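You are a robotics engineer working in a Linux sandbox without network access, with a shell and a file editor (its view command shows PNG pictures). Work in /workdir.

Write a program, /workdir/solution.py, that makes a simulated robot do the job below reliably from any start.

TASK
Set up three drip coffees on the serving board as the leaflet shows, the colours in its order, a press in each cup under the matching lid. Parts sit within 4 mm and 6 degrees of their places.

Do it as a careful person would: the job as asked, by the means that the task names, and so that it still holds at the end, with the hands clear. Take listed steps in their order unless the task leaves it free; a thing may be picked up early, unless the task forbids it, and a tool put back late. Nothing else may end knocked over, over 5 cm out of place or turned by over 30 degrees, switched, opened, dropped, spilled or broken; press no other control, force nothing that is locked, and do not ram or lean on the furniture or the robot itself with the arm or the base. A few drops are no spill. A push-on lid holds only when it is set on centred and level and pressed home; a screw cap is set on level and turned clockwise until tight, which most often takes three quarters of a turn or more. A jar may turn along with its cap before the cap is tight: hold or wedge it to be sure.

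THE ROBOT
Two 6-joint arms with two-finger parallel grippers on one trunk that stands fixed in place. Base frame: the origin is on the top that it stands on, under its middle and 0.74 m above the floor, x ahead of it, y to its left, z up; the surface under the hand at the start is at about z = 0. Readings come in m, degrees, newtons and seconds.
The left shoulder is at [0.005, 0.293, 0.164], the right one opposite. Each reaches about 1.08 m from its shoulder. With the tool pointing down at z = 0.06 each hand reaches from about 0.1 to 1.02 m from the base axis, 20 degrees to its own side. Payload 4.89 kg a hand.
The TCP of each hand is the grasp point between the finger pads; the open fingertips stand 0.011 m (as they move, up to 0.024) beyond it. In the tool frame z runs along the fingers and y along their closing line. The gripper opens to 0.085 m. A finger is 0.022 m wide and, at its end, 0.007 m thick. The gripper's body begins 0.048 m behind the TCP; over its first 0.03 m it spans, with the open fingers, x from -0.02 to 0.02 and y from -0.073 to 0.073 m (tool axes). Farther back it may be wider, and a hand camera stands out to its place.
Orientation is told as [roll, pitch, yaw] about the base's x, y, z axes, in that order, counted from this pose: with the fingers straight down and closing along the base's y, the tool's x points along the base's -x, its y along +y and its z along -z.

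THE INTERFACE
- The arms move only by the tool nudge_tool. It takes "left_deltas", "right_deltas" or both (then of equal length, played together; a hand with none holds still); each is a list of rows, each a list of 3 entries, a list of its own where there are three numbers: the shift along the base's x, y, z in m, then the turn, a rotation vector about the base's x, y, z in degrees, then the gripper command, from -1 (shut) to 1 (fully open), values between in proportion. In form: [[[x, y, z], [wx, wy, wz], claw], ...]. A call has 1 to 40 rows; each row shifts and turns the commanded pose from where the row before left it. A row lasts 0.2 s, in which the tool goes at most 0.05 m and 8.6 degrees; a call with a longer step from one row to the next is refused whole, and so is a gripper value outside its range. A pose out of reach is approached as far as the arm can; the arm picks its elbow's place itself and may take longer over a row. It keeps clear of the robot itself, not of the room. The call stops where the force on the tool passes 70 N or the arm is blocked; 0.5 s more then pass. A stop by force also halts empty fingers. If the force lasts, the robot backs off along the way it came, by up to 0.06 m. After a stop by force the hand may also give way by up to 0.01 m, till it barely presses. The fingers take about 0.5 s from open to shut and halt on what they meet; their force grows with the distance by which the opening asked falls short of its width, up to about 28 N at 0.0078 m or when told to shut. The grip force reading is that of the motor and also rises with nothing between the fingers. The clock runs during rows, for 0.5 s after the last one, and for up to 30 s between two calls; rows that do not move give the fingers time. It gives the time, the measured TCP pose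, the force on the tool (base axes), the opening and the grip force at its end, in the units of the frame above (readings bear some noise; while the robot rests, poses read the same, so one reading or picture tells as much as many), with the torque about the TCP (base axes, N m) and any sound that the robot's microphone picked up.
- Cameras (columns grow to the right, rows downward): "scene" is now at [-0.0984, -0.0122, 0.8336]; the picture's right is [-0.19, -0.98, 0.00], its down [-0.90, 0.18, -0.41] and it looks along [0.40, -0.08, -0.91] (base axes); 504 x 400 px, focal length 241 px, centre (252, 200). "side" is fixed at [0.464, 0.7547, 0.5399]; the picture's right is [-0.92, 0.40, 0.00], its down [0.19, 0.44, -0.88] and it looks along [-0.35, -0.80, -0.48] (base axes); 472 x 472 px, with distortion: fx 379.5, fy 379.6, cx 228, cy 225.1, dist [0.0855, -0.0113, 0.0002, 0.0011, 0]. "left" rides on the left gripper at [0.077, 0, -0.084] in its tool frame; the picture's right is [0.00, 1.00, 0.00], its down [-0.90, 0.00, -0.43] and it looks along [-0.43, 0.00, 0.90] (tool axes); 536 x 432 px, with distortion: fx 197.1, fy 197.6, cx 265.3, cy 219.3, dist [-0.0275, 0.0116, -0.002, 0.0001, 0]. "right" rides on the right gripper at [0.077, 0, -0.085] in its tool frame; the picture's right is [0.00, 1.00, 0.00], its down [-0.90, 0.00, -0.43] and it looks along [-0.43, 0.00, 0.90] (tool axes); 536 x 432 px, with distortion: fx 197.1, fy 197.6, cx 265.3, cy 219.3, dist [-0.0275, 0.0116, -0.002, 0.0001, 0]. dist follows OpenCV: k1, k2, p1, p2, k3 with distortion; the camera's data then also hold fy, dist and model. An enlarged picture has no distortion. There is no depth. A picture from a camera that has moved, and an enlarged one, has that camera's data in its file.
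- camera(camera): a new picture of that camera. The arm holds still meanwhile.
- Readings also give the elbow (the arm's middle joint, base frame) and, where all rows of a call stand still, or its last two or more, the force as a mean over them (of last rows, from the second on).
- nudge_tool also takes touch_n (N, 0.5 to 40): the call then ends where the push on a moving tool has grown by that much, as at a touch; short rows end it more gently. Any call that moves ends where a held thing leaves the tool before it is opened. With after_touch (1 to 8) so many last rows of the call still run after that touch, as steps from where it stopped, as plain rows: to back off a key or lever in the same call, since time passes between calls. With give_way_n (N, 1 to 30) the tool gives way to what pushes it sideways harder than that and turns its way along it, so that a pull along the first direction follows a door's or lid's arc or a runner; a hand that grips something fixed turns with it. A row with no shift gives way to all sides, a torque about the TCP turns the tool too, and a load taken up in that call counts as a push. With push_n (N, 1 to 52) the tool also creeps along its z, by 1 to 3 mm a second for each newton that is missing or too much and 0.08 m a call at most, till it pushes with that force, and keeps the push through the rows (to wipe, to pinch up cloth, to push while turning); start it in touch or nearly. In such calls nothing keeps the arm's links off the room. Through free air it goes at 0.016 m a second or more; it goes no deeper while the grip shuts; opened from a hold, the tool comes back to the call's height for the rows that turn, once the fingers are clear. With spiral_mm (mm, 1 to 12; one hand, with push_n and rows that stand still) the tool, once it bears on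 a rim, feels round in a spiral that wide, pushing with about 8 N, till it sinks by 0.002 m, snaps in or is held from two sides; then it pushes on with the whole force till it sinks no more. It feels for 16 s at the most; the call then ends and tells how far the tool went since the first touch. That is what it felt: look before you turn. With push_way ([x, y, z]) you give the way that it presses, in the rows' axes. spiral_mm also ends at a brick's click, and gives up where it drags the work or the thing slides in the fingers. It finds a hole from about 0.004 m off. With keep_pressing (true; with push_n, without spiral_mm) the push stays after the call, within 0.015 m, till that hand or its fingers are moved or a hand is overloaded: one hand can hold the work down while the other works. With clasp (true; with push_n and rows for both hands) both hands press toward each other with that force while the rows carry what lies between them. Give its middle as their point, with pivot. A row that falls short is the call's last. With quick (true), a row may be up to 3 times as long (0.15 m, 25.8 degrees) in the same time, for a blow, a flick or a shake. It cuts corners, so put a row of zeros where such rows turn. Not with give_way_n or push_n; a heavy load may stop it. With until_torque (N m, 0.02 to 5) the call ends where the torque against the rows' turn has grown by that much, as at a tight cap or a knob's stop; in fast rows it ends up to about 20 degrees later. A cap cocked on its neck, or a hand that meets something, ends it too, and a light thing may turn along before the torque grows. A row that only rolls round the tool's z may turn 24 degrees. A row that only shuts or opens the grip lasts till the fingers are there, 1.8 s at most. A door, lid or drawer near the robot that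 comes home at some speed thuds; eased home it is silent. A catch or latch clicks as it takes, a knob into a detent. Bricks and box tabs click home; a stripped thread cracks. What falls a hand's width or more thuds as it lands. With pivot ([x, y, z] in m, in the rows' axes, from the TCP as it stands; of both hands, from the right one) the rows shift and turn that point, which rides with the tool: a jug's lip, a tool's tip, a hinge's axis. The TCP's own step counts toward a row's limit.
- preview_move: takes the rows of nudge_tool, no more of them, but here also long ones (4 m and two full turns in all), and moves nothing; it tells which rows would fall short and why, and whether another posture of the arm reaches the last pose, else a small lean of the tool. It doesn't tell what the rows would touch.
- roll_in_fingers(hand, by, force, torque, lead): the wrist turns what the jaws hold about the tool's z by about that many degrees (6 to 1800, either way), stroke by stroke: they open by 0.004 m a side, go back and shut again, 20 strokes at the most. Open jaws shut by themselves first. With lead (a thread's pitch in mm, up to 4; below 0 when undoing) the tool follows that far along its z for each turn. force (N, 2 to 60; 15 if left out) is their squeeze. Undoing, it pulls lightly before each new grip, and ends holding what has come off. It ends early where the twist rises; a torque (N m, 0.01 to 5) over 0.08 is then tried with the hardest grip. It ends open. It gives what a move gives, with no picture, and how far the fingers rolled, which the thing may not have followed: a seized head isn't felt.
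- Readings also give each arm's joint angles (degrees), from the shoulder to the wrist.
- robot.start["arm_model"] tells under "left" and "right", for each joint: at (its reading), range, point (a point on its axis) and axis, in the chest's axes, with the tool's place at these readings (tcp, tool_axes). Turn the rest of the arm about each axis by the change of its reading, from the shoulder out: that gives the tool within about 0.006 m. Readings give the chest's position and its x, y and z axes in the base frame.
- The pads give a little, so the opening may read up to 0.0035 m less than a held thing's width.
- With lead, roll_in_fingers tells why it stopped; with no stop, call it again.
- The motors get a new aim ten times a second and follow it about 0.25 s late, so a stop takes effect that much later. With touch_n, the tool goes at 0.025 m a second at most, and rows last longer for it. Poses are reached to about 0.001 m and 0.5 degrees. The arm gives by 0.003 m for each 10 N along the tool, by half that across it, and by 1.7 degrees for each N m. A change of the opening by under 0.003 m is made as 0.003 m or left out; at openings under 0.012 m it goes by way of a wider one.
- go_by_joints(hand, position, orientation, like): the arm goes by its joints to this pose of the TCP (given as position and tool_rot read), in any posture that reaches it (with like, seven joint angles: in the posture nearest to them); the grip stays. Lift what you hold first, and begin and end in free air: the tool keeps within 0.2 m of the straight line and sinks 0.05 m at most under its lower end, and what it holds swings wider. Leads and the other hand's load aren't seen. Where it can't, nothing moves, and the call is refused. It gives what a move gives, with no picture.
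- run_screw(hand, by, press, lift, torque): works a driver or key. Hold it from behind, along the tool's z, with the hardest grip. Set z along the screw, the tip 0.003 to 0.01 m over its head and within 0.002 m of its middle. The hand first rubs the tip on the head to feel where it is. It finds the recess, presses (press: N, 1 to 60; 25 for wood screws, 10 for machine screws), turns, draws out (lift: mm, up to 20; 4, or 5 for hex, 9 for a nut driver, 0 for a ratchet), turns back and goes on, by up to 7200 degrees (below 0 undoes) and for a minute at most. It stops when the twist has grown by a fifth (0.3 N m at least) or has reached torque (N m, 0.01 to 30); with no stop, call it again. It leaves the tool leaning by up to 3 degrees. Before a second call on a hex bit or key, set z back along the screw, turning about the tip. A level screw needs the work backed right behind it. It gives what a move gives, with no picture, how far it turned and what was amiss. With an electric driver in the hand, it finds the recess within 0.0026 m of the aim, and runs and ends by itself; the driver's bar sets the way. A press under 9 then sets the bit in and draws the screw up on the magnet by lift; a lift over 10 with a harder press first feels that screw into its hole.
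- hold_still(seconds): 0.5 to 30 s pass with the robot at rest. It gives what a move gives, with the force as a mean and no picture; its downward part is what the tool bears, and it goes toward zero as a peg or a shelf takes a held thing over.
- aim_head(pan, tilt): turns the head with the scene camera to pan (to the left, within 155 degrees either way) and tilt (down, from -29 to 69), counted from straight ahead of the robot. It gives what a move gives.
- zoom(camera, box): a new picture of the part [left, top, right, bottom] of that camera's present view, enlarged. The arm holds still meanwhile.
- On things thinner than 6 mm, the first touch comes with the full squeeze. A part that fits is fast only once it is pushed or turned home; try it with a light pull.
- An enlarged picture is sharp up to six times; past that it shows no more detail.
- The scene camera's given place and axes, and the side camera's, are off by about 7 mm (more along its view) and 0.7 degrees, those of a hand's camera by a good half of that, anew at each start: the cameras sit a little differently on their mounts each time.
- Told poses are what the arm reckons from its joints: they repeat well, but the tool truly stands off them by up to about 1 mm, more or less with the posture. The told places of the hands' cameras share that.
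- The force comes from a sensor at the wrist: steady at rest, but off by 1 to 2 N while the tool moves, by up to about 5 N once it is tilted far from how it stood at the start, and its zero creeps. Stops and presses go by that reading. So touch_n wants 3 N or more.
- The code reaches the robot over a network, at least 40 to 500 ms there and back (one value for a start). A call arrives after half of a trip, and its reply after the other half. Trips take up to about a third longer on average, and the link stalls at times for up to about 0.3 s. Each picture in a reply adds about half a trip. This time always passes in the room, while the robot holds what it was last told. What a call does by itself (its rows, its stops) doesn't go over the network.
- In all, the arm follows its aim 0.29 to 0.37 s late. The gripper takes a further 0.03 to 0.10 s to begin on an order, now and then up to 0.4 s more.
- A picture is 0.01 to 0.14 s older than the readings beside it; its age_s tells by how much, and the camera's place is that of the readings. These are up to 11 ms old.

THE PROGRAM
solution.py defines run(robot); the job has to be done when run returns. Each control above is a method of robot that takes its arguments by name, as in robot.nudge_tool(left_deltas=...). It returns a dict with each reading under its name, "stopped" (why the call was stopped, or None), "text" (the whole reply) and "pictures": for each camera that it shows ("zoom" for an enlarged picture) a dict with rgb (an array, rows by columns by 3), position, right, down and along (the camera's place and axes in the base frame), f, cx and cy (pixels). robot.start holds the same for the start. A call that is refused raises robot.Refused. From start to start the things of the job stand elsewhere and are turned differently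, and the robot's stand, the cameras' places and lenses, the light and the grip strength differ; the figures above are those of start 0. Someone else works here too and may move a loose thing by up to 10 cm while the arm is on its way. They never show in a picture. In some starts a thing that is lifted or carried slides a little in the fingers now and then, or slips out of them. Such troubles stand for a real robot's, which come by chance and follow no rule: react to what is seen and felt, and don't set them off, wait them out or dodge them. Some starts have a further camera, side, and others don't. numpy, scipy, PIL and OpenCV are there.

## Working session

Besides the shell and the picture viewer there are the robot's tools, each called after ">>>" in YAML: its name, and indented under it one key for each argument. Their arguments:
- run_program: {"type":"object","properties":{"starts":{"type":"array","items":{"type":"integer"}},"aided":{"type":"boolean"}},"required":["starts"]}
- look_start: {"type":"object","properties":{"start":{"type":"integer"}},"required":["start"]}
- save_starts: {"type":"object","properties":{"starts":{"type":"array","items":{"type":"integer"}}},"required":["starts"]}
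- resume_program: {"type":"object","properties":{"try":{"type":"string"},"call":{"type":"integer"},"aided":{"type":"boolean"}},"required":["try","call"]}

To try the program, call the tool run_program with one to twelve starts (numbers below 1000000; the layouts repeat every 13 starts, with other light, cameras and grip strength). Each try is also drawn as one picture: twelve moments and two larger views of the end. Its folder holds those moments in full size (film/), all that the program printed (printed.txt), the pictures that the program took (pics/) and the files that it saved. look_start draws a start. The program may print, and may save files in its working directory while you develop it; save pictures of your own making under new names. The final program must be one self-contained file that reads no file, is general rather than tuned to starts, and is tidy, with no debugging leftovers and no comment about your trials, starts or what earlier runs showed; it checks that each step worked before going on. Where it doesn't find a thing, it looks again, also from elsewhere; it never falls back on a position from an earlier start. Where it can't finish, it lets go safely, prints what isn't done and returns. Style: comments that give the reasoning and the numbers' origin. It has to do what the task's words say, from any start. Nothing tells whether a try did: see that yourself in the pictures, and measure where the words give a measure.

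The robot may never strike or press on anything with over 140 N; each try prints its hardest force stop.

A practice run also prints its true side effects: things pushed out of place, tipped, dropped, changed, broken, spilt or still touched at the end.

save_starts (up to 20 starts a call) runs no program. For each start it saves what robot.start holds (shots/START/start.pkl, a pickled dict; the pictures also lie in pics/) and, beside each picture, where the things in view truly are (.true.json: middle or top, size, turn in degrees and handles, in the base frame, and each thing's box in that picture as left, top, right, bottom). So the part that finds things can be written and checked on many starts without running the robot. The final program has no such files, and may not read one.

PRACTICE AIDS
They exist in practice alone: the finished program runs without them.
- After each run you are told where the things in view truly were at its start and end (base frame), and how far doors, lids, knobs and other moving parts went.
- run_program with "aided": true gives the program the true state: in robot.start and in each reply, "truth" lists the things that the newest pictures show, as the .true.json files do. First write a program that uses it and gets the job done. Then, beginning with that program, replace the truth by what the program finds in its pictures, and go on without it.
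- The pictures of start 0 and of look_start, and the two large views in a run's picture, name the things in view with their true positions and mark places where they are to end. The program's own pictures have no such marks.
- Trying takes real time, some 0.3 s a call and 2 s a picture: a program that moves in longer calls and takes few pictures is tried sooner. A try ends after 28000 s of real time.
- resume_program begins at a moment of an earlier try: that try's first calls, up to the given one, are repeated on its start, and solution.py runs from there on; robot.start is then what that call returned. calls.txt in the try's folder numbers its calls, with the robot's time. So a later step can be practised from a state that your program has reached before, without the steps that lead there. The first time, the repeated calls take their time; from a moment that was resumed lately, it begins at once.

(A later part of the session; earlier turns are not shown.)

```bash
cd /workdir; cat src/j_job.py
```

```text
# ---------------------------------------------------------------------------------------------
# Keeping track of the table
# ---------------------------------------------------------------------------------------------

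# Right outlines have a support of 0.4 (glass) to 0.9 in close pictures; wrong ones stay under 0.3.
GOOD_SUPPORT = 0.35
FALLEN_SUPPORT = 0.3      # a glass on its side has little more than its milk to show
# The table is searched in patches that overlap by a part's width: (x range, y range).
PATCHES = tuple(itertools.product(((-0.06, 0.32), (0.24, 0.64)), ((-0.74, -0.2), (-0.28, 0.28), (0.2, 0.74))))
HEAD_AIMS = ((0.0, 62.0), (12.0, 58.0), (-12.0, 66.0))      # one for each survey, in turn
# The arms' bases hide patches from the head. From these headings the folded arms see all the table.
SEARCH_POSTS = (("left", 40.0), ("right", 40.0), ("left", 100.0), ("left", -20.0), ("left", -80.0),
                ("right", 100.0), ("right", -20.0), ("right", -80.0))
# Views of the board that tell a camera's shift from its tilt: (yaw counted outward, height, lean).
BOARD_VIEWS = ((60.0, 0.16, 0.0), (-20.0, 0.27, 15.0), (-110.0, 0.16, 0.0))


class Workplace:
    """The robot and what it knows of the table: getting about, and looking."""

    def __init__(self, robot):
        self.world = World()
        self.order = None     # the colour for each large ring
        self.hands = {side: Hand(robot, side) for side in SIDES}
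        self.planner = Planner(self.world, {side: ArmShape(side, robot.start["arm_model"][side]) for side in SIDES})
        self.cameras = {side: Camera(robot, side, self.robot_balls, hand) for side, hand in self.hands.items()}
        self.head = Camera(robot, "scene", self.robot_balls)
        self.head_aims = itertools.cycle(HEAD_AIMS)
        self.board_measured = False

    def arm_balls(self, hand):
        tcp, axes = hand.pose()
        return self.planner.shapes[hand.side].body(tcp[None], axes[None], hand.width).balls()

    def robot_balls(self):
        """What may come between a camera and the table; the mast's upper part never does."""
        return np.vstack([MAST[MAST[:, 2] < 0.35]] + [self.arm_balls(hand)[0] for hand in self.hands.values()])

    def other(self, hand):
        return self.hands["right" if hand.side == "left" else "left"]

    def routes(self, hand, start, goal, load=None):
        opening = max(hand.opening, hand.width)
        return self.planner.routes(hand.side, start, goal, opening, self.arm_balls(self.other(hand)), load)

    def try_travel(self, hand, tcp, axes):
        """Takes the first free way that the robot also finds in reach; tells whether there was one."""
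        load = (hand.load, hand.grip[0]) if hand.load else None
        for legs in itertools.islice(self.routes(hand, hand.aim, (tcp, axes), load), 0, 40, 3):
            if hand.can_follow(legs):
                hand.follow(legs)
                return True
        return False

    def travel(self, hand, tcp, axes):
        """As try_travel, but the other arm makes way if need be."""
        if not self.try_travel(hand, tcp, axes):
            idle = self.other(hand)
            headings = [heading for heading in PARK_HEADINGS if heading != idle.parked_at]
            if not any(self.try_park(idle, heading) and self.try_travel(hand, tcp, axes) for heading in headings):
                raise Setback(f"there is no free way for the {hand.side} hand")

    def try_park(self, hand, heading):
        if hand.parked_at != heading:
            tcp, axes = self.planner.parked(hand.side, heading)
            if self.try_travel(hand, tcp[0], axes[0]):
                hand.parked_at = heading
        return hand.parked_at == heading

    def park_both(self):
        """One arm may be in the other's way, or a stack in the way of a shoulder, hence the turns."""
        for heading in PARK_HEADINGS:
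            for hand in 2 * list(self.hands.values()):
                if hand.parked_at not in PARK_HEADINGS[:PARK_HEADINGS.index(heading)]:
                    self.try_park(hand, heading)

    def survey(self):
        """Finds everything afresh: with the head camera, and with the hands' where that is not enough."""
        self.park_both()
        self.world.parts = [part for part in self.world.parts if part.ring is not None]
        self.head.aim(*next(self.head_aims))
        self.look_for_board_and_leaflet(self.head)
        pictures = self.look_for_parts(self.head)
        for side, heading in SEARCH_POSTS:
            if self.world.board is not None and self.order and not self.world.missing():
                break
            hand = self.hands[side]
            self.try_park(self.other(hand), PARK_HEADINGS[0])
            if self.try_park(hand, heading):
                if self.world.board is None or not self.order:
                    self.look_for_board_and_leaflet(self.cameras[side])
                pictures += self.look_for_parts(self.cameras[side])
        if self.world.board is None or not self.order:
            raise Setback("the board is not to be found" if self.order else "the leaflet cannot be read")
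        for name in self.world.missing().elements():
            self.look_for_fallen(name, pictures)
        # A part that did not show in its place and has turned up on the table is loose again.
        for part in [part for part in self.world.parts if not part.seen]:
            if part.name not in self.world.missing():
                self.world.parts.remove(part)
            part.seen = True
        if not self.board_measured:
            for hand in self.hands.values():
                self.measure_board(hand)
            self.board_measured = True

    def look_for_board_and_leaflet(self, camera):
        picture = camera.zoom()
        board = None if self.board_measured else find_board(picture, self.world)
        if board is not None and (self.world.board is None or np.linalg.norm(board[:2] - self.world.board[:2]) > 0.03):
            self.world.board = board
        leaflet = None if self.order else find_leaflet(picture)
        if leaflet is not None:
            self.world.leaflet = flat_place(leaflet)
            close = camera.zoom(placed(leaflet, on_leaflet([-0.1, -0.1, 1.1, 1.1], [-0.1, 1.1, 1.1, -0.1])))
            self.order = read_order(close, leaflet)

    def look_for_parts(self, camera):
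        outlook, pictures = camera.outlook(), []
        for x_range, y_range in PATCHES:
            spots = np.array(list(itertools.product(np.linspace(*x_range, 8), np.linspace(*y_range, 10), (0.0, 0.05))))
            in_view = outlook.looks_down_on(spots) & outlook.shows(spots)
            if in_view.mean() > 0.2:
                pictures.append(camera.zoom(spots[in_view]))
                self.take_note(pictures[-1])
        return pictures

    def look_for_fallen(self, name, pictures):
        """Searches the pictures for a part that may lie on its side, and notes it down if it shows.

        In its best view it has a support of 0.55 or more; other clutter reaches 0.35 to 0.5. A doubtful
        find is worth a closer look, unless the part is more likely to be in its seat.
        """
        colour, _, kind = name.rpartition(" ")
        best, to_beat = None, 0.55 if any(part.name == name and not part.seen for part in self.world.parts) else 0.42
        for fit in filter(None, (find_fallen(picture, self.world, kind) for picture in pictures if kind in FALLEN)):
            if fit.support > to_beat:
                best, to_beat = fit, fit.support
            if to_beat > 0.57:
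                break
        if best:
            self.world.parts.append(Part(kind, colour, best.xy, lying=flat_place(best.pose)[2]))

    def take_note(self, picture):
        """Brings the list of parts up to date with a picture; gives the parts that it showed."""
        shown = []
        for found in find_parts(picture, self.world):
            # Two parts' middles are at least 51 mm apart, so a find within 35 mm is the same thing.
            there = [part for part in self.world.loose() if np.linalg.norm(part.xy - found.xy) < 0.035]
            known = next((part for part in there if part.name == found.name), None)
            if known:
                if found.doubt < 2 * known.doubt:
                    known.xy, known.doubt = found.xy, found.doubt
                shown.append(known)
            elif all(found.doubt < 2 * part.doubt for part in there):
                self.world.parts = [part for part in self.world.parts if part not in there] + [found]
                shown.append(found)
        # One too many of a sort means that one was moved: the one whose spot now shows empty.
        for part in self.world.loose():
            surplus = self.world.names()[part.name] > THE_SET[part.name]
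            if surplus and part not in shown and picture.shows(cylinder(part.foot, 0.03, 0.05)).all():
                self.world.parts.remove(part)
        return shown

    def measure_board(self, hand):
        """Finds the board's exact place, which way round it lies, and the hand camera's mounting error."""
        self.try_park(self.other(hand), PARK_HEADINGS[0])
        other_arm = self.arm_balls(self.other(hand))
        camera, sign = self.cameras[hand.side], self.planner.shapes[hand.side].sign
        over_stacks = max((part.z + part.spec.height for part in self.world.parts if part.ring is not None), default=0)
        middle, pictures = at_height(self.world.board, 0), []
        whole_board = placed(upright(middle, self.world.board[2]), 1.15 * slab_outline(UP)[:, :3])
        for yaw, height, lean in BOARD_VIEWS:
            for more_yaw, more_height in itertools.product((0, 25, -25, 50, -50), (0.0, 0.06)):
                axes = tool_axes(sign * (yaw + more_yaw), lean)
                # The tool points 4 cm past the board's middle, so that the fingers hide little of it.
                target = middle - 0.042 * axes[:, 0] * [1, 1, 0]
                tcp = target + (height + more_height + over_stacks) / axes[2, 2] * axes[:, 2]
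                room = self.planner.room(hand.side, tcp[None], axes[None], hand.opening, other_arm)
                if room[0] > 0 and self.try_travel(hand, tcp, axes):
                    pictures.append(camera.zoom(whole_board))
                    break
        if len(pictures) < 2:
            raise Setback(f"the {hand.side} hand cannot get a view of the board")
        # The right way round has a support of 0.8 to 0.9, the wrong one of 0.4 to 0.65.
        fits = []
        for half_turn in (0, 180):
            for picture in pictures:
                picture.place(np.zeros(6))
            fits.append(fit_mount(pictures, self.world.board + [0, 0, half_turn], self.world))
        mount, board, support = max(fits, key=lambda fit: fit[2])
        if support < 0.6:
            raise Setback(f"the board does not show clearly to the {hand.side} hand")
        camera.mount, camera.error_per_metre, self.world.board = mount, 0.006, board
        for part in self.world.parts:
            if part.ring is not None:
                part.xy = self.world.ring_xy(part.ring)

    def fit_part(self, picture, part, within):
        """The part's outline fitted near where it should be, past whatever stands in front of it."""
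        beside_it = [p for p in self.world.parts if np.linalg.norm(p.xy - part.xy) < 0.02]
        cups_round_it = [p for p in beside_it if p.kind == "cup" and part.kind == "press"]

        def hidden(points):
            covered = self.world.covers(points, picture.position, beside_it)
            for cup in cups_round_it:
                covered |= SHAPES["cup"].hides(points - cup.foot, picture.position - cup.foot)
            return covered

        if part.lying is not None:
            spans = within, within, 0, 0, 0, 0.15
            return fit_outline(picture, fallen_outline(part.kind), upright(part.foot, part.lying), spans, hidden)
        return fit_outline(picture, SHAPES[part.kind].outline, upright(part.foot), (within, within, 0, 0, 0, 0), hidden)

    def locate(self, hand, part, within):
        """Measures a part's place from close by; tells whether it was there."""
        picture = self.cameras[hand.side].zoom(cylinder(part.foot, part.spec.blocks[0][0] + 0.02, part.spec.height))
        fit = self.fit_part(picture, part, within)
        least = GOOD_SUPPORT if part.lying is None else FALLEN_SUPPORT
        there = fit.support > least and np.linalg.norm(fit.xy - part.xy) < 1.5 * within
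        if there:
            part.xy = fit.xy
        return there

    def locate_seat(self, hand, goal):
        """Sets a goal over what the part goes into, a ring or the glass or cup in it; tells whether that showed."""
        holders = [part for part in self.world.stack(goal.ring) if part.kind in ("glass", "cup")]
        if holders:
            holder = holders[-1]
            there = self.locate(hand, holder, 0.005)
            # So that errors do not add up, the aim is halfway back to the ring's axis. A lid's play is 1.6 mm.
            back = unit(holder.astray) * min(np.linalg.norm(holder.astray), 0.0016) / 2
            goal.xy, goal.astray = holder.xy - back, holder.astray - back
            return there
        picture = self.cameras[hand.side].zoom(cylinder(at_height(goal.xy, 0), 0.06, RING_Z))
        fit = fit_board(picture, self.world.board, 0.005, self.world)
        if fit.support > GOOD_SUPPORT:
            goal.xy = placed(fit.pose, np.array([RINGS[goal.ring][0], 0, 0]))[:2]
        return fit.support > GOOD_SUPPORT

    def locate_load(self, hand):
        """Measures how the part sits in the fingers; tells whether it shows there.

        Between the pads it can only slide and tilt in their plane. So much freedom also lets a wrong
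        edge in, and so a slide counts only where it fits clearly better than none.
        """
        shape, depth, (foot, axes) = SHAPES[hand.load.kind], hand.load.spec.depth, hand.load_pose()
        picture = self.cameras[hand.side].zoom(cylinder(foot - depth * UP, shape.radius + 0.012, shape.top + depth))
        firm = fit_outline(picture, shape.outline, (foot, axes), (0.002, 0.0025, 0.0015, 0, 0, 0))
        in_plane = 0.012, 0.0025, 0.008, 0, 0.15, 0
        slid = max((fit_outline(picture, shape.outline, (foot - share * depth * UP, axes), in_plane)
                    for share in (0.2, 0.7)), key=lambda fit: fit.support)
        fit = slid if slid.support > firm.support + 0.08 else firm
        if fit.support > GOOD_SUPPORT:
            hand.note_load_pose(fit.pose)
        return fit.support > GOOD_SUPPORT


# ---------------------------------------------------------------------------------------------
# The job
# ---------------------------------------------------------------------------------------------

MOST_SETBACKS, MOST_MOVES, SEATING_TRIES = 10, 45, 3      # the job itself takes 13 moves
ABOVE_RIM = 0.008       # free moves end this far above what could be touched; the rest is by feel
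MOST_ASTRAY = 0.0025    # the task's 4 mm, less 0.5 mm of measuring error for each of a stack's three levels


class Job(Workplace):
    def __init__(self, robot):
        super().__init__(robot)
        self.busy = SIDES[0]
        self.plan = None      # the one that is being carried out
        self.moves = 0

    def open_places(self):
        """The empty places of the leaflet's steps, in its order; each as the part that will stand there."""
        places = []
        for kind, spec in KINDS.items():
            for ring in (3,) if kind == "pot" else range(3):
                if not any(part.kind == kind for part in self.world.stack(ring)):
                    colour = self.order[ring] if kind in ("cup", "lid") else ""
                    places.append(Part(kind, colour, self.world.ring_xy(ring), spec.seat_z, ring))
        return places

    def best_plan(self, part, goal):
        parks = {side: sorted(PARK_HEADINGS, key=lambda heading: heading != hand.parked_at)
                 for side, hand in self.hands.items()}
        return self.planner.best_plan(part, goal, parks, self.busy)

    def next_plan(self):
        """The easiest move of the present step; what goes first leaves more room for the rest."""
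        fallen_parts = [part for part in self.world.parts if part.lying is not None]
        if fallen_parts:
            return self.plan_to_make_room(fallen_parts)
        places = self.open_places()
        moves = [(part, goal) for goal in places if goal.kind == places[0].kind
                 for part in self.world.loose() if part.name == goal.name]
        if not moves:
            raise Setback(f"no {places[0].name} is to be found")
        plans = []
        for part, goal in sorted(moves, key=lambda move: np.linalg.norm(move[0].xy - move[1].xy)):
            plans += filter(None, [self.best_plan(part, goal)])
            if plans and plans[-1].cost < 1.0:
                break
        if plans:
            return min(plans, key=lambda plan: plan.cost)
        return self.plan_to_make_room(list(dict.fromkeys(part for part, _ in moves)))

    def plan_to_make_room(self, wanted):
        """Sets a part down where it can be taken anew in a better hold, or else a neighbour that hems it in."""
        apart = {other: min(np.linalg.norm(part.xy - other.xy) for part in wanted)
                 for other in self.world.loose() if other not in wanted}
        for part in wanted + [other for other in sorted(apart, key=apart.get) if apart[other] < 0.15]:
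            spots = self.planner.free_spots(part)
            for spot in spots[::max(len(spots) // 6, 1)]:
                plan = self.best_plan(part, Part(part.kind, part.colour, spot))
                if plan:
                    return plan
        raise Setback(f"neither hand can get at the {wanted[0].name}")

    def look_pose(self, hand, goal, yaw):
        """Where the camera sees the seat beside the held part, and from where the part can go straight over it."""
        _, axes = hand.pose_for_load(goal.foot, yaw)
        look, _ = self.planner.approach(hand.load, goal, axes[None], hand.grip[0])
        return look[0], axes

    def take(self, hand, plan):
        """Picks the part up. Tells False if it had been moved or had less room than was thought."""
        part, spec = plan.part, plan.part.spec
        axes = tool_axes(plan.take_yaw, plan.take_lean)
        offset = grasp_offset(spec, axes)
        hand.opening = spec.open_to_take
        self.travel(hand, part.foot + offset + HOVER * UP, axes)
        if not self.still_there(hand, part):
            return False
        if self.planner.room_to_take(hand.side, part, axes[None], self.arm_balls(self.other(hand)))[0] < 0:
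            return False
        hand.go(part.foot + offset + (spec.depth + ABOVE_RIM) * UP)
        if not self.locate(hand, part, 0.006):
            hand.go(part.foot + offset + HOVER * UP)
            if self.still_there(hand, part):
                raise Setback(f"the {part.name} does not show clearly from close by")
            return False
        self.grasp(hand, part, plan.take_yaw)
        hand.go(hand.aim[0] + 0.03 * UP, step=0.015)
        return True

    def grasp(self, hand, part, yaw):
        """Goes down round a part that has just been measured from close above, and closes the fingers."""
        opening, rise = hand.opening, part.spec.depth + ABOVE_RIM
        hand.go(part.foot + grasp_offset(part.spec, hand.aim[1]) + rise * UP)
        hand.settle()
        if hand.lower(rise, 0.005):
            raise Setback(f"a finger met something on the way down to the {part.name}")
        hand.set_opening(part.spec.open_to_hold)
        if not hand.holds(part):
            hand.set_opening(opening)
            raise Setback(f"the fingers missed the {part.name}")
        hand.load = part
        hand.note_load_pose(upright(part.foot, yaw))

    def still_there(self, hand, part):
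        """Looks at a part and its surroundings, as far as someone may have moved it."""
        picture = self.cameras[hand.side].zoom(cylinder(part.foot, 0.15, 0.05))
        shown = self.take_note(picture)
        if part.lying is None and part in shown:
            return True
        if part.lying is not None and part in self.world.parts:
            fit = self.fit_part(picture, part, 0.03)
            if fit.support > FALLEN_SUPPORT:
                planned, part.xy, part.lying = part.lying, fit.xy, flat_place(fit.pose)[2]
                return abs(wrap(part.lying - planned)) < 7      # the closing fingers turn it by that much
        if part in self.world.parts:
            self.world.parts.remove(part)
        if part.name in self.world.missing():
            raise Setback(f"the {part.name} is no longer where it was")
        return False

    def lower_load(self, hand, goal, yaw):
        """Brings the load over its goal and down by feel; tells whether it went all the way home.

        On a rim it stops a whole entry too high, which is 6 mm at the least.
        """
        spec = goal.spec
        over = hand.pose_for_load(at_height(goal.xy, hand.load_pose()[0][2]), yaw)
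        near = hand.pose_for_load(goal.foot + (spec.entry + ABOVE_RIM) * UP, yaw)
        hand.follow([straight(hand.aim, over), straight(over, near)])
        hand.settle()
        for _ in range(2):      # a mere graze of the rim also ends a descent
            hand.lower(hand.load_pose()[0][2] - goal.z + 0.008, 0.003)
            self.check_hold(hand)
            too_high, limit = hand.load_pose()[0][2] - goal.z, np.clip(0.4 * spec.entry, 0.003, 0.008)
            if too_high < limit:
                break
        return abs(too_high) < limit

    def check_hold(self, hand):
        if not hand.holds(hand.load):
            raise Setback(f"the {hand.load.name} slipped out of the fingers")

    def put(self, hand, plan):
        part, goal = plan.part, plan.goal
        for _ in range(SEATING_TRIES):
            self.travel(hand, *self.look_pose(hand, goal, plan.leave_yaw))
            self.check_hold(hand)
            if goal.ring is not None and not self.locate_seat(hand, goal):
                self.board_measured = False
                raise Setback(f"the seat for the {part.name} does not show where it was")
            if not self.locate_load(hand):
                raise Setback(f"the {part.name} sits badly in the fingers")
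            if self.lower_load(hand, goal, plan.leave_yaw):
                break
            hand.go(hand.aim[0] + (goal.spec.entry + ABOVE_RIM) * UP, step=0.015)
        else:
            raise Setback(f"the {part.name} would not go home")
        self.leave_at(hand, goal)
        for _ in range(SEATING_TRIES - 1):
            if part.seen and np.linalg.norm(part.astray) > MOST_ASTRAY:
                self.move_over(hand, plan)
        if not part.seen:
            raise Setback(f"the {part.name} does not show where it was put")

    def leave_at(self, hand, goal):
        """Lets go of the load, and measures whether and where it then stands."""
        part = hand.load
        part.xy, part.z, part.ring = goal.xy, goal.z, goal.ring
        self.release(hand)
        part.seen = self.locate(hand, part, 0.003)
        if part.ring is not None:
            part.astray = goal.astray + part.xy - goal.xy

    def move_over(self, hand, plan):
        """Takes a seated part again and sets it where it was meant to go. 3 mm up, it is still in its seat."""
        self.grasp(hand, plan.part, plan.leave_yaw)
        hand.go(*hand.pose_for_load(plan.goal.foot + 0.003 * UP, plan.leave_yaw))
        hand.settle()
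        hand.lower(0.008, 0.002)
        self.check_hold(hand)
        self.leave_at(hand, plan.goal)

    def stand_up(self, hand, plan):
        """Sets a fallen part down after a quarter turn. It then leans only by its droop, and settles on its foot."""
        part, axes = plan.part, tool_axes(plan.leave_yaw, plan.leave_lean)
        down = tcp_to_leave(part, plan.goal, axes)
        self.travel(hand, down + HOVER * UP, axes)
        self.check_hold(hand)
        hand.go(down + 2 * ABOVE_RIM * UP)
        hand.lower(2 * ABOVE_RIM + 0.004, 0.003)
        self.release(hand)
        part.xy, part.lying, part.doubt = plan.goal.xy, None, 0.02

    def release(self, hand):
        spec, hand.load = hand.load.spec, None
        hand.set_opening(spec.open_to_leave)
        hand.go(hand.aim[0] + (spec.depth + 0.025) * UP, step=0.02)

    def carry_out(self, plan):
        hand, self.plan, self.busy = self.hands[plan.side], plan, plan.side
        if not self.try_park(self.other(hand), plan.park):
            self.park_both()
            if not self.try_park(self.other(hand), plan.park):
                raise Setback("the other arm cannot get out of the way")
        if self.take(hand, plan):
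            (self.put if plan.part.lying is None else self.stand_up)(hand, plan)
        self.plan = None

    def get_clear(self):
        """After a setback: puts back what is held and lifts the hand away."""
        hand, plan, self.plan = self.hands[self.busy], self.plan, None
        if plan and not hand.lost_load:     # a slip comes by chance and says nothing against the plan
            self.planner.failures[plan.part.name, plan.side, plan.take_lean] += 1
            if hand.load:
                with suppress(Setback):
                    self.travel(hand, *hand.pose_for_load(hand.load.foot + 0.1 * UP, plan.take_yaw))
        if hand.lost_load:
            # What slips out right over its seat mostly drops into it; anything else has to be found again.
            if plan and plan.goal.ring is not None and np.linalg.norm(hand.load_pose()[0][:2] - plan.goal.xy) < 0.01:
                self.leave_at(hand, plan.goal)
            else:
                self.world.parts.remove(hand.load)
                hand.load = None
        elif hand.load:
            # Wherever it has got to, the part is lowered until it stands; it is never dropped.
            hand.lower(hand.load_pose()[0][2] + 0.01, 0.005)
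            hand.load.xy = hand.load_pose()[0][:2]
            self.release(hand)

    def inspect(self):
        """A last look from the head, with the arms away: is each stack's top where it belongs?"""
        self.park_both()
        picture = self.head.zoom(cylinder(at_height(self.world.board, 0), BOARD_HALF[0] + 0.03, 0.18))
        tops = [self.world.stack(ring)[-1] for ring in range(len(RINGS))]
        for part in tops:
            part.seen = self.fit_part(picture, part, 0.025).support > GOOD_SUPPORT
        if self.world.missing():
            raise Setback(f"not to be seen in its place: {', '.join(self.world.missing())}")

    def work(self):
        self.survey()
        while self.open_places():
            self.moves += 1
            if self.moves > MOST_MOVES:
                raise Setback("too many moves have come to nothing")
            self.carry_out(self.next_plan())
        self.inspect()


def run(robot):
    """Works on after each setback, until the same one has come up four times or there are too many."""
    job, troubles = Job(robot), Counter()
    while sum(troubles.values()) < MOST_SETBACKS and max(troubles.values(), default=0) < 4:
        try:
            job.get_clear()
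            job.work()
            astray = [part.name for part in job.world.parts if np.linalg.norm(part.astray) > 0.004]
            print(f"Not done: over 4 mm off its place: {', '.join(astray)}." if astray
                  else "Done: three drip coffees and the sugar pot stand on the board.")
            return
        except (Setback, robot.Refused) as trouble:
            print(f"Setback: {trouble}.")
            troubles[str(trouble)] += 1
    for step in (job.get_clear, job.park_both):
        try:
            step()
        except (Setback, robot.Refused) as trouble:
            print(f"Setback: {trouble}.")
    if job.order and job.world.board is not None:
        left = [goal.name for goal in job.open_places()] + [part.name for part in job.world.parts if not part.seen]
        print(f"Not done: {', '.join(left) or 'the last check'}.")
    else:
        print("Not done: nothing has been set up.")
```

```bash
cd /workdir; cat src/c_arm.py src/d_plan.py
```

```text
# ---------------------------------------------------------------------------------------------
# The robot's shape, for telling how much room a pose leaves
# ---------------------------------------------------------------------------------------------

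# Link lengths and sideways offsets, from robot.start["arm_model"].
SHOULDER_Z, UPPER_ARM, FOREARM = 0.164, 0.425, 0.392
UPPER_ARM_OFFSET, WRIST_OFFSET, WRIST_LINK, WRIST_TO_TCP = 0.138, 0.134, 0.100, 0.242
FULL_OPENING = 0.085
FINGERS_DOWN = np.diag([-1.0, 1.0, -1.0])   # the tool's axes at roll = pitch = yaw = 0
# The head's mast as balls (x, y, z, radius): its foot, the bracket across it, the pole leaning back.
MAST = np.array([[0, 0, 0.03, 0.05], [0, 0, 0.07, 0.05]] + [[x, 0, 0.095, 0.03] for x in (0.045, -0.05, -0.08, -0.11)]
                + [[-0.02 - 0.11 * t, 0, 0.12 + 0.7 * t, 0.035] for t in np.linspace(0, 1, 16)])


def tool_axes(yaw, lean=0.0):
    """The tool turned by yaw and leant about its closing line; a positive lean raises the camera."""
    return turn("z", yaw) @ turn("y", lean) @ FINGERS_DOWN


def fingertip(opening):
    """How far the tips stand beyond the TCP. The fingers swing on 57 mm links, 11 to 24 mm."""
    return 0.024 - 0.057 + np.sqrt(0.057 ** 2 - (opening / 2 - 0.0063) ** 2)


def gripper_balls(opening):
    """The gripper as balls (x, y, z, radius) in the tool frame."""
    half, tip = opening / 2, fingertip(opening)
    finger = [(x, half + 0.005 + out, tip - back, 0.006)
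              for x in (-0.006, 0.006) for back, out in ((0.005, 0), (0.015, 0.003), (0.027, 0.003))]
    elbow_y = 0.048 + 0.12 * opening
    finger += [(0, half + 0.017, tip - 0.047, 0.015), (0, (half + 0.017 + elbow_y) / 2, -0.06, 0.016),
               (0, elbow_y, -0.085, 0.017), (0, 0.015, -0.068, 0.021)]
    body = [(0, 0, -0.105, 0.04), (0, 0, -0.135, 0.04), (0, 0, -0.17, 0.04),
            (-0.043, 0, -0.082, 0.021), (-0.043, 0, -0.1, 0.021),      # the block opposite the camera
            (0.055, 0, -0.105, 0.015), (0.081, 0, -0.093, 0.023)]      # the camera and its bracket
    return np.array(finger + [(x, -y, z, r) for x, y, z, r in finger] + body)


def ball_chain(start, end, count, radius):
    """Balls along a link, for N poses at once: (N, count, 4)."""
    t = np.linspace(0, 1, count)[None, :, None]
    centres = start[:, None] * (1 - t) + end[:, None] * t
    return np.concatenate([centres, np.full(centres.shape[:2] + (1,), radius)], axis=2)


def gap_between(a, b):
    """Smallest gap between two sets of balls, (N, A, 4) and (N or 1, B, 4), for each of N poses."""
    apart = np.linalg.norm(a[:, :, None, :3] - b[:, None, :, :3], axis=3)
    return (apart - a[:, :, None, 3] - b[:, None, :, 3]).min(axis=(1, 2))


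@dataclass
class Body:
    """One arm at N poses: its balls, and whether each pose is within the joints' ranges."""
    root: np.ndarray      # base, shoulder housing and upper arm
    middle: np.ndarray    # elbow and forearm
    hand: np.ndarray      # wrist and gripper
    grip: np.ndarray      # the gripper alone
    bulk: np.ndarray      # the links as things in the room meet them, which is 25 mm thicker than they look
    reached: np.ndarray

    def balls(self):
        return np.concatenate([self.root, self.middle, self.hand], axis=1)


class ArmShape:
    """Inverse kinematics of one arm in its usual posture: elbow up, wrist ahead of the forearm."""

    def __init__(self, side, model):
        self.base = np.array(model["point"][0][:2] + [0.0])
        self.sign = 1.0 if side == "left" else -1.0    # the arms are mirror images

    def polar(self, tcp, axes):
        """Heading of the arm's plane, and the wrist's distance from the base within that plane."""
        wrist = tcp - WRIST_TO_TCP * axes[..., 2] - self.base
        distance = np.maximum(np.hypot(wrist[..., 0], wrist[..., 1]), WRIST_OFFSET)
        heading = np.arctan2(wrist[..., 1], wrist[..., 0]) + self.sign * np.arcsin(WRIST_OFFSET / distance)
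        return np.degrees(heading), np.sqrt(distance ** 2 - WRIST_OFFSET ** 2)

    def directions(self, heading):
        """Unit vectors along the arm's plane and toward the side that the shoulder stands out to."""
        c, s = np.cos(np.radians(heading)), np.sin(np.radians(heading))
        return np.stack([c, s, 0 * c], -1), self.sign * np.stack([s, -c, 0 * c], -1)

    def to_polar(self, tcp, axes):
        """A pose as heading, reach, height, twist (the tool's yaw counted from the heading) and lean."""
        heading, reach = self.polar(tcp, axes)
        yaw, lean, _ = Rotation.from_matrix(axes @ FINGERS_DOWN).as_euler("ZYX", degrees=True)
        return np.array([heading, reach, tcp[2], wrap(yaw - heading), lean])

    def from_polar(self, heading, reach, height, twist, lean):
        ahead, aside = self.directions(heading)
        axes = tool_axes(heading + twist, lean)
        tcp = self.base + reach[..., None] * ahead + WRIST_OFFSET * aside + WRIST_TO_TCP * axes[..., 2]
        tcp[..., 2] = height
        return tcp, axes

    def body(self, tcp, axes, opening):
        heading, reach = self.polar(tcp, axes)
        ahead, aside = self.directions(heading)
        wrist = tcp - WRIST_TO_TCP * axes[:, :, 2]
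        link = self.sign * unit(np.cross(aside, axes[:, :, 2]))
        wrist_root = wrist - WRIST_LINK * link
        hub = np.broadcast_to(self.base + SHOULDER_Z * UP, wrist.shape)
        out, up = ((wrist_root - hub) * ahead).sum(1), wrist_root[:, 2] - SHOULDER_Z
        span = np.hypot(out, up)
        bend = np.arccos(np.clip((span ** 2 - UPPER_ARM ** 2 - FOREARM ** 2) / (2 * UPPER_ARM * FOREARM), -1, 1))
        lift = np.arctan2(out, up) - np.arctan2(FOREARM * np.sin(bend), UPPER_ARM + FOREARM * np.cos(bend))
        elbow = hub + UPPER_ARM * (np.sin(lift)[:, None] * ahead + np.cos(lift)[:, None] * UP)
        twist = np.arctan2((axes[:, :, 1] * link).sum(1), -(axes[:, :, 0] * link).sum(1))
        # A few degrees inside the joints' ranges, and well away from the singular postures.
        reached = ((reach > 0.07) & (np.degrees(bend) > 20) & (np.degrees(bend) < 157)
                   & (np.degrees(lift) > -88) & (np.abs(np.degrees(twist)) < 168) & (np.abs(heading) < 165))
        grip = gripper_balls(opening)
        grip = np.concatenate([tcp[:, None] + np.einsum("nij,kj->nki", axes, grip[:, :3]),
                               np.broadcast_to(grip[:, 3:], (len(tcp), len(grip), 1))], axis=2)
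        offset = UPPER_ARM_OFFSET * aside
        root = [ball_chain(hub - 0.15 * UP, hub - 0.12 * UP, 2, 0.076), ball_chain(hub - 0.08 * UP, hub, 3, 0.062),
                ball_chain(hub + 0.05 * aside, hub + 0.155 * aside, 4, 0.062),
                ball_chain(hub + offset, elbow + offset, 10, 0.055)]
        middle = [ball_chain(elbow + 0.155 * aside, elbow, 4, 0.062),
                  ball_chain(elbow, wrist_root - WRIST_OFFSET * aside, 9, 0.046)]
        joints = [ball_chain(wrist_root - (WRIST_OFFSET + 0.01) * aside, wrist_root, 4, 0.044),
                  ball_chain(wrist_root - 0.02 * link, wrist, 4, 0.044),
                  ball_chain(wrist - 0.02 * axes[:, :, 2], wrist + 0.04 * axes[:, :, 2], 2, 0.044)]
        # The upper arm's lower end hangs down to a glass's rim, unless the arm leans well back.
        heel = self.base + offset + np.where(np.degrees(lift) < -23, 0.118, 0.098)[:, None] * UP
        bulk = [balls + [0, 0, 0, 0.025] for balls in root[3:] + middle + joints] + [ball_chain(heel, heel, 1, 0.029)]
        groups = root, middle, joints + [grip], [grip], bulk
        return Body(*(np.concatenate(group, axis=1) for group in groups), reached)


# ---------------------------------------------------------------------------------------------
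# Planning: which hand, how turned, and along which way
# ---------------------------------------------------------------------------------------------

# Gaps that the ball model has to show. The first three are where preview_move starts to object.
KEEP_FROM_OWN_ARM, KEEP_FROM_OTHER_ARM, KEEP_FROM_MAST, KEEP_FROM_THINGS = 0.027, 0.028, 0.004, 0.004
AMPLE_ROOM = 0.014                  # more room than this is not worth a worse posture
CARRY_CLEARANCE = 0.018             # at speed the arm cuts curves by a few mm
HOVER = 0.14                        # above a grasp; the camera then sees 0.16 m all round the part
TALLEST_LOOSE = KINDS["glass"].height
LOWEST_WAY = TALLEST_LOOSE + 0.045  # for the TCP, which the fingertips stand up to 24 mm beyond
LEG_POSES = 41                      # so many are checked along a leg, 2 to 3 cm apart
CAMERA_IN_TOOL = np.array([0.077, 0.0, -0.084])
YAWS = np.arange(-180.0, 180.0, 10.0)
# The tool's lean for taking and for leaving a part, the best first.
LEANS = ((0.0, 0.0), (12.0, 12.0), (24.0, 24.0), (36.0, 36.0), (46.0, 46.0))
# A quarter turn stands a fallen part up. 70 degrees will do: from there each kind settles on its foot.
LEANS_TO_STAND_UP = ((-32.0, 58.0), (-16.0, 62.0), (52.0, -38.0), (-1.0, 69.0), (34.0, -40.0))
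MOST_LEAN_IN_CUP = 12.0             # with more, the fingers would meet the cup's rim
# Where an idle arm waits: its heading, counted outward. It stays above the leaflet's height.
PARK_HEADINGS = (120.0, 150.0, 80.0, 20.0)
PARK_REACH, PARK_HEIGHT = 0.30, 0.36       # folded so far that the upper arm leans back by 26 degrees


def grasp_offset(spec, axes):
    """From a part's foot to the TCP that holds it.

    The point 12 mm behind the fingertips lies on the part's axis. A leaning pad's corner hangs
    lower than its middle, so the hold is that much higher.
    """
    along = axes[..., 2]
    lean_sine = np.hypot(along[..., 0], along[..., 1])[..., None]
    return (spec.tip_z + 0.012 + 0.006 * lean_sine) * UP - (fingertip(spec.width) - 0.012) * along


def foot_in_tool(spec, lean):
    axes = tool_axes(0.0, lean)
    return -grasp_offset(spec, axes) @ axes


def yaws_to_take(part, lean):
    """A standing part is round. A fallen one is taken across its axis, with the wrist toward its top end."""
    return YAWS if part.lying is None else np.array([part.lying + (180.0 if lean < 0 else 0.0)])


def tcp_to_leave(part, goal, axes):
    """Where the TCP is when the part stands at its goal. Leant far over, the gripper needs 45 mm under it."""
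    rise = 0.0 if part.lying is None else max(part.spec.hold, 0.045) - part.spec.axis_z
    return goal.foot + rise * UP + grasp_offset(part.spec, axes)


def look_past_load(goal, foot, tcp, axes):
    """The TCP moved back from over a seat until the held part no longer hides that from the camera."""
    radius, top = goal.spec.blocks[0]
    camera, toward_camera = tcp + axes @ CAMERA_IN_TOOL, unit(axes[..., 0] * [1, 1, 0])
    out, over_seat = ((camera - foot) * toward_camera).sum(axis=-1), camera[..., 2] - goal.z - goal.spec.entry
    shadow = np.max([out + (radius + 0.004 - out) * over_seat / (camera[..., 2] - foot[2] - z)
                     for z in (0, top)], axis=0)
    return tcp - np.maximum(shadow + RINGS[0][2], 0)[..., None] * toward_camera


@dataclass
class Plan:
    part: Part
    goal: Part          # the same part as it will stand afterwards
    side: str
    park: float         # where the other arm waits meanwhile
    take_yaw: float
    take_lean: float
    leave_yaw: float
    leave_lean: float
    cost: float


class Planner:
    def __init__(self, world, shapes):
        self.world, self.shapes = world, shapes
        self.failures = Counter()       # by (part's name, side, lean), so that a next try differs

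    def parked(self, side, heading, twist=0.0):
        shape = self.shapes[side]
        return shape.from_polar(*np.array([[shape.sign * heading], [PARK_REACH], [PARK_HEIGHT], [twist], [0.0]]))

    def room(self, side, tcp, axes, opening, other, without=(), keep=KEEP_FROM_THINGS):
        """By how much each pose exceeds the gaps it has to keep; below zero it can't be used."""
        body = self.shapes[side].body(tcp, axes, opening)
        room = np.full(len(tcp), -1.0)
        ok = body.reached
        if ok.any():
            balls = body.balls()[ok]
            links = self.world.gap(body.bulk[ok]) - KEEP_FROM_THINGS
            room[ok] = np.min([gap_between(body.hand[ok], body.root[ok]) - KEEP_FROM_OWN_ARM,
                               gap_between(balls, MAST[None]) - KEEP_FROM_MAST,
                               gap_between(balls, other) - KEEP_FROM_OTHER_ARM,
                               self.world.gap(body.grip[ok], without) - keep,
                               np.where(links < 0, links, AMPLE_ROOM)], axis=0)     # their model errs on the safe side
        return room

    def room_to_take(self, side, part, axes, other):
        grasp = part.foot + grasp_offset(part.spec, axes)
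        return np.min([self.room(side, grasp + rise * UP, axes, part.spec.open_to_take, other, (part,))
                       for rise in (0.0, 0.035, 0.08, HOVER)], axis=0)

    def room_under_load(self, tcp, axes, part, foot, keep):
        """As room, for the held part; foot is its place in the tool frame. It may slide down on the way."""
        lowest = tcp + axes @ foot - max(part.spec.depth - keep, 0) * UP
        points = lowest[:, None] + np.vstack([circle(part.spec.blocks[0][0], 0, 8)[:, :3], np.zeros(3)])
        gap = self.world.gap(np.pad(points, ((0, 0), (0, 0), (0, 1))), [part])
        return np.minimum(gap, lowest[:, 2] - TALLEST_LOOSE) - keep      # a glass may have been moved anywhere

    def approach(self, part, goal, axes, foot):
        """For N postures of the tool: the TCP that looks at the seat and the TCP over it, as low as they can be."""
        if part.lying is not None:
            return 2 * [tcp_to_leave(part, goal, axes) + HOVER * UP]
        look, over = np.full((2, len(axes), 3), np.nan)
        for height in max(TALLEST_LOOSE, goal.z + goal.spec.entry) + CARRY_CLEARANCE + np.arange(0.003, 0.15, 0.01):
            left = np.isnan(look[:, 0])
            over[left] = at_height(goal.xy, height) - axes[left] @ foot
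            back = look_past_load(goal, at_height(goal.xy, height), over[left], axes[left])
            room = [self.room_under_load(tcp, axes[left], part, foot, 0.008)
                    for tcp in (back, (back + over[left]) / 2, over[left])]
            look[left] = np.where(np.min(room, axis=0)[:, None] >= 0, back, np.nan)
            if not np.isnan(look).any():
                break
        return np.where(np.isnan(look), over, look), over

    def room_to_leave(self, side, part, goal, axes, look, over, other):
        seat = [p for p in self.world.parts if np.linalg.norm(p.xy - goal.xy) < 0.02]
        down = tcp_to_leave(part, goal, axes)
        return np.min([self.room(side, tcp, axes, part.spec.open_to_leave, other, [part] + seat)
                       for tcp in (down, 0.7 * down + 0.3 * over, 0.3 * down + 0.7 * over, over, look)], axis=0)

    def posture_cost(self, side, xy, yaws, axes, room):
        """Little room costs most; a wrist turned far from its middle costs a little."""
        heading, _ = self.shapes[side].polar(np.broadcast_to(at_height(xy, 0), (len(axes), 3)), axes)
        cost = np.maximum(AMPLE_ROOM - room, 0) / AMPLE_ROOM * 3 + np.abs(wrap(yaws - heading)) / 300
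        return np.where(room < 0, np.inf, cost)

    def waiting_places(self, side, headings):
        """Those of the headings at which an idle arm is clear of things, each with the arm's balls."""
        for heading in headings:
            body = self.shapes[side].body(*self.parked(side, heading), FULL_OPENING)
            if self.world.gap(body.bulk)[0] >= KEEP_FROM_THINGS:
                yield heading, body.balls()

    def best_plan(self, part, goal, parks, busy):
        """The best way to bring a part to its goal, or None.

        parks lists the headings at which each arm can wait, the handiest first; busy is the arm at work.
        """
        best = None
        in_cup = part.kind == "press" and goal.ring is not None
        for rank, (lean, leave_lean) in enumerate(LEANS if part.lying is None else LEANS_TO_STAND_UP):
            if (in_cup and lean > MOST_LEAN_IN_CUP) or (best and best.cost < rank + 0.8):
                break
            yaws, foot = yaws_to_take(part, lean), foot_in_tool(part.spec, lean)
            taking, leaving = tool_axes(yaws, lean), tool_axes(YAWS, leave_lean)
            look, over = self.approach(part, goal, leaving, foot)
            for side, idle in (SIDES, SIDES[::-1]):
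                for park, other in self.waiting_places(idle, parks[idle]):
                    take = self.posture_cost(side, part.xy, yaws, taking, self.room_to_take(side, part, taking, other))
                    if np.isinf(take.min()):
                        continue
                    room = self.room_to_leave(side, part, goal, leaving, look, over, other)
                    leave = self.posture_cost(side, goal.xy, YAWS, leaving, room)
                    both = take[:, None] + leave[None] + np.abs(wrap(yaws[:, None] - YAWS[None])) / 400
                    i, j = np.unravel_index(both.argmin(), both.shape)
                    cost = (both[i, j] + rank + 0.3 * (park != parks[idle][0]) + 0.5 * (side != busy)
                            + 2 * self.failures[part.name, side, lean])
                    if cost >= (best.cost if best else np.inf):
                        continue
                    ends = (part.foot - taking[i] @ foot, taking[i]), (look[j], leaving[j])
                    if next(self.routes(side, *ends, part.spec.width, other, (part, foot)), None):
                        best = Plan(part, goal, side, park, yaws[i], lean, YAWS[j], leave_lean, cost)
                        if both[i, j] < 1.0:
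                            break
        return best

    def free_spots(self, part):
        """Places to set a part aside, nearest first: in the open, with a hand's room all round.

        The table's side edges can be as near as 0.55 m to the robot's middle; these stay 7 cm inside that.
        """
        spots = np.array(list(itertools.product(np.arange(0.1, 0.5, 0.04), np.arange(-0.48, 0.49, 0.04))))
        open_all_round = self.world.clearing(spots, (part,)) > 0.07
        # An arm cannot work close to its own base or to the mast; the part's present spot is no gain.
        shunned = [(shape.base[:2], 0.28) for shape in self.shapes.values()] + [((0, 0), 0.17), (part.xy, 0.06)]
        for centre, radius in shunned:
            open_all_round &= np.linalg.norm(spots - centre, axis=1) > radius
        return sorted(spots[open_all_round], key=lambda spot: np.linalg.norm(spot - part.xy))

    def plain_ways(self, start, goal, outward):
        """Ways between two poses in polar form, each a list of legs; the short and low ones come first.

        They swing round the arm's own base, as the arm itself does. Folding the arm for the swing is
        the only safe way while something tall might be under the shoulder unseen. From far across the
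        table the arm has to start low, under the other one, and swing outward past the mast as it folds.
        """
        t = np.linspace(0, 1, LEG_POSES)
        if not self.world.tall_part_missing():
            for height in np.arange(max(min(start[2], goal[2]), LOWEST_WAY), 0.46, 0.02):
                for arch, bulge in itertools.product((0.0, 0.1), (0.0, 0.06, -0.12, 0.14)):
                    way = np.linspace(start, goal, len(t))
                    way[:, 2] = np.maximum(way[:, 2], height)
                    way[:, 1:3] += np.sin(np.pi * t)[:, None] * [bulge, arch]
                    yield [way]
        leads = (0.0, 30.0) if outward * start[0] < -45 else (0.0,)
        for lead, first_rise in itertools.product(leads, (1.0, 0.24, 0.16)):
            for height, reach in itertools.product((PARK_HEIGHT, PARK_HEIGHT + 0.08), (PARK_REACH, PARK_REACH - 0.08)):
                corners = np.array([start, start, goal, goal])
                corners[:, 2], corners[1:3, 1] = height, reach
                corners[0, 2] = min(height, max(first_rise, start[2]))
                corners[1, 0] += outward * lead
                yield legs_through(corners)

    def detours(self, start, goal, room):
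        """As plain_ways, for tight spots: by way of two poses out of a random sample. room judges poses."""
        if self.world.tall_part_missing():
            return
        random = np.random.default_rng(0)
        sides = []
        for end in (start, goal):
            column = end + np.outer(np.arange(0.0, 0.3, 0.01), [0, 0, 1, 0, 0])
            column = column[(room(column) >= 0) & (column[:, 2] >= LOWEST_WAY)]
            if not len(column):
                return
            posts = column[0] + random.uniform(-1, 1, (80, 5)) * [35, 0.25, 0.1, 30, 0] + [0, 0, 0.07, 0, 0]
            posts = np.vstack([column[0], posts[(room(posts) >= 0) & (posts[:, 2] >= LOWEST_WAY)]])
            sides.append([(column[0], post) for post in posts if room(np.linspace(column[0], post, 21)).min() >= 0])
        choices = [np.array([*first, *second[::-1]]) for first, second in itertools.product(*sides)]
        in_metres = [0.01, 1, 1, 0.002, 0]      # about how far a degree of heading or twist moves the gripper
        choices.sort(key=lambda corners: np.linalg.norm(np.diff(corners, axis=0) * in_metres, axis=1).sum())
        yield from map(legs_through, choices[::len(choices) // 150 + 1])

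    def routes(self, side, start, goal, opening, other, load=None):
        """The free ways from one pose to another, each as legs: up, across, down.

        load is the held part and its foot's place in the tool frame.
        """
        shape, without = self.shapes[side], [load[0]] if load else []

        def room_across(tcp, axes):
            room = self.room(side, tcp, axes, opening, other, without, CARRY_CLEARANCE)
            return np.minimum(room, self.room_under_load(tcp, axes, *load, CARRY_CLEARANCE)) if load else room

        ends = shape.to_polar(*start), shape.to_polar(*goal)
        detours = self.detours(*ends, lambda poses: room_across(*shape.from_polar(*poses.T)) - 0.001)
        for way in itertools.chain(self.plain_ways(*ends, shape.sign), detours):
            tcp, axes = shape.from_polar(*np.vstack(way).T)
            # What the ends differ by from the polar form (a slight roll) is blended in along the way.
            t = np.linspace(0, 1, len(tcp))
            for weight, end, index in ((1 - t, start, 0), (t, goal, -1)):
                rest = Rotation.from_matrix(axes[index].T @ end[1]).as_rotvec()
                axes = axes @ Rotation.from_rotvec(weight[:, None] * rest).as_matrix()
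                tcp[:, :2] += weight[:, None] * (end[0] - tcp[index])[:2]
            room = room_across(tcp, axes)
            # A high way may lead out of a tight spot, if it gets no tighter than that.
            tight = np.clip(room[0] - 0.002, -0.03, 0) if tcp[:, 2].min() > 0.3 else 0
            down = straight((tcp[-1], axes[-1]), goal)
            if room.min() >= tight and self.room(side, *down, opening, other, without).min() > -0.004:
                across = zip(np.split(tcp, len(way)), np.split(axes, len(way)))
                yield [straight(start, (tcp[0], axes[0])), *across, down]


def legs_through(corners):
    return [np.linspace(a, b, LEG_POSES) for a, b in zip(corners, corners[1:])]


def straight(start, goal):
    """A leg from one pose to another: the TCP goes straight and the tool turns evenly."""
    t = np.linspace(0, 1, 9)[:, None]
    swing = Rotation.from_matrix(goal[1] @ start[1].T).as_rotvec()
    return start[0] + t * (goal[0] - start[0]), Rotation.from_rotvec(t * swing).as_matrix() @ start[1]
```

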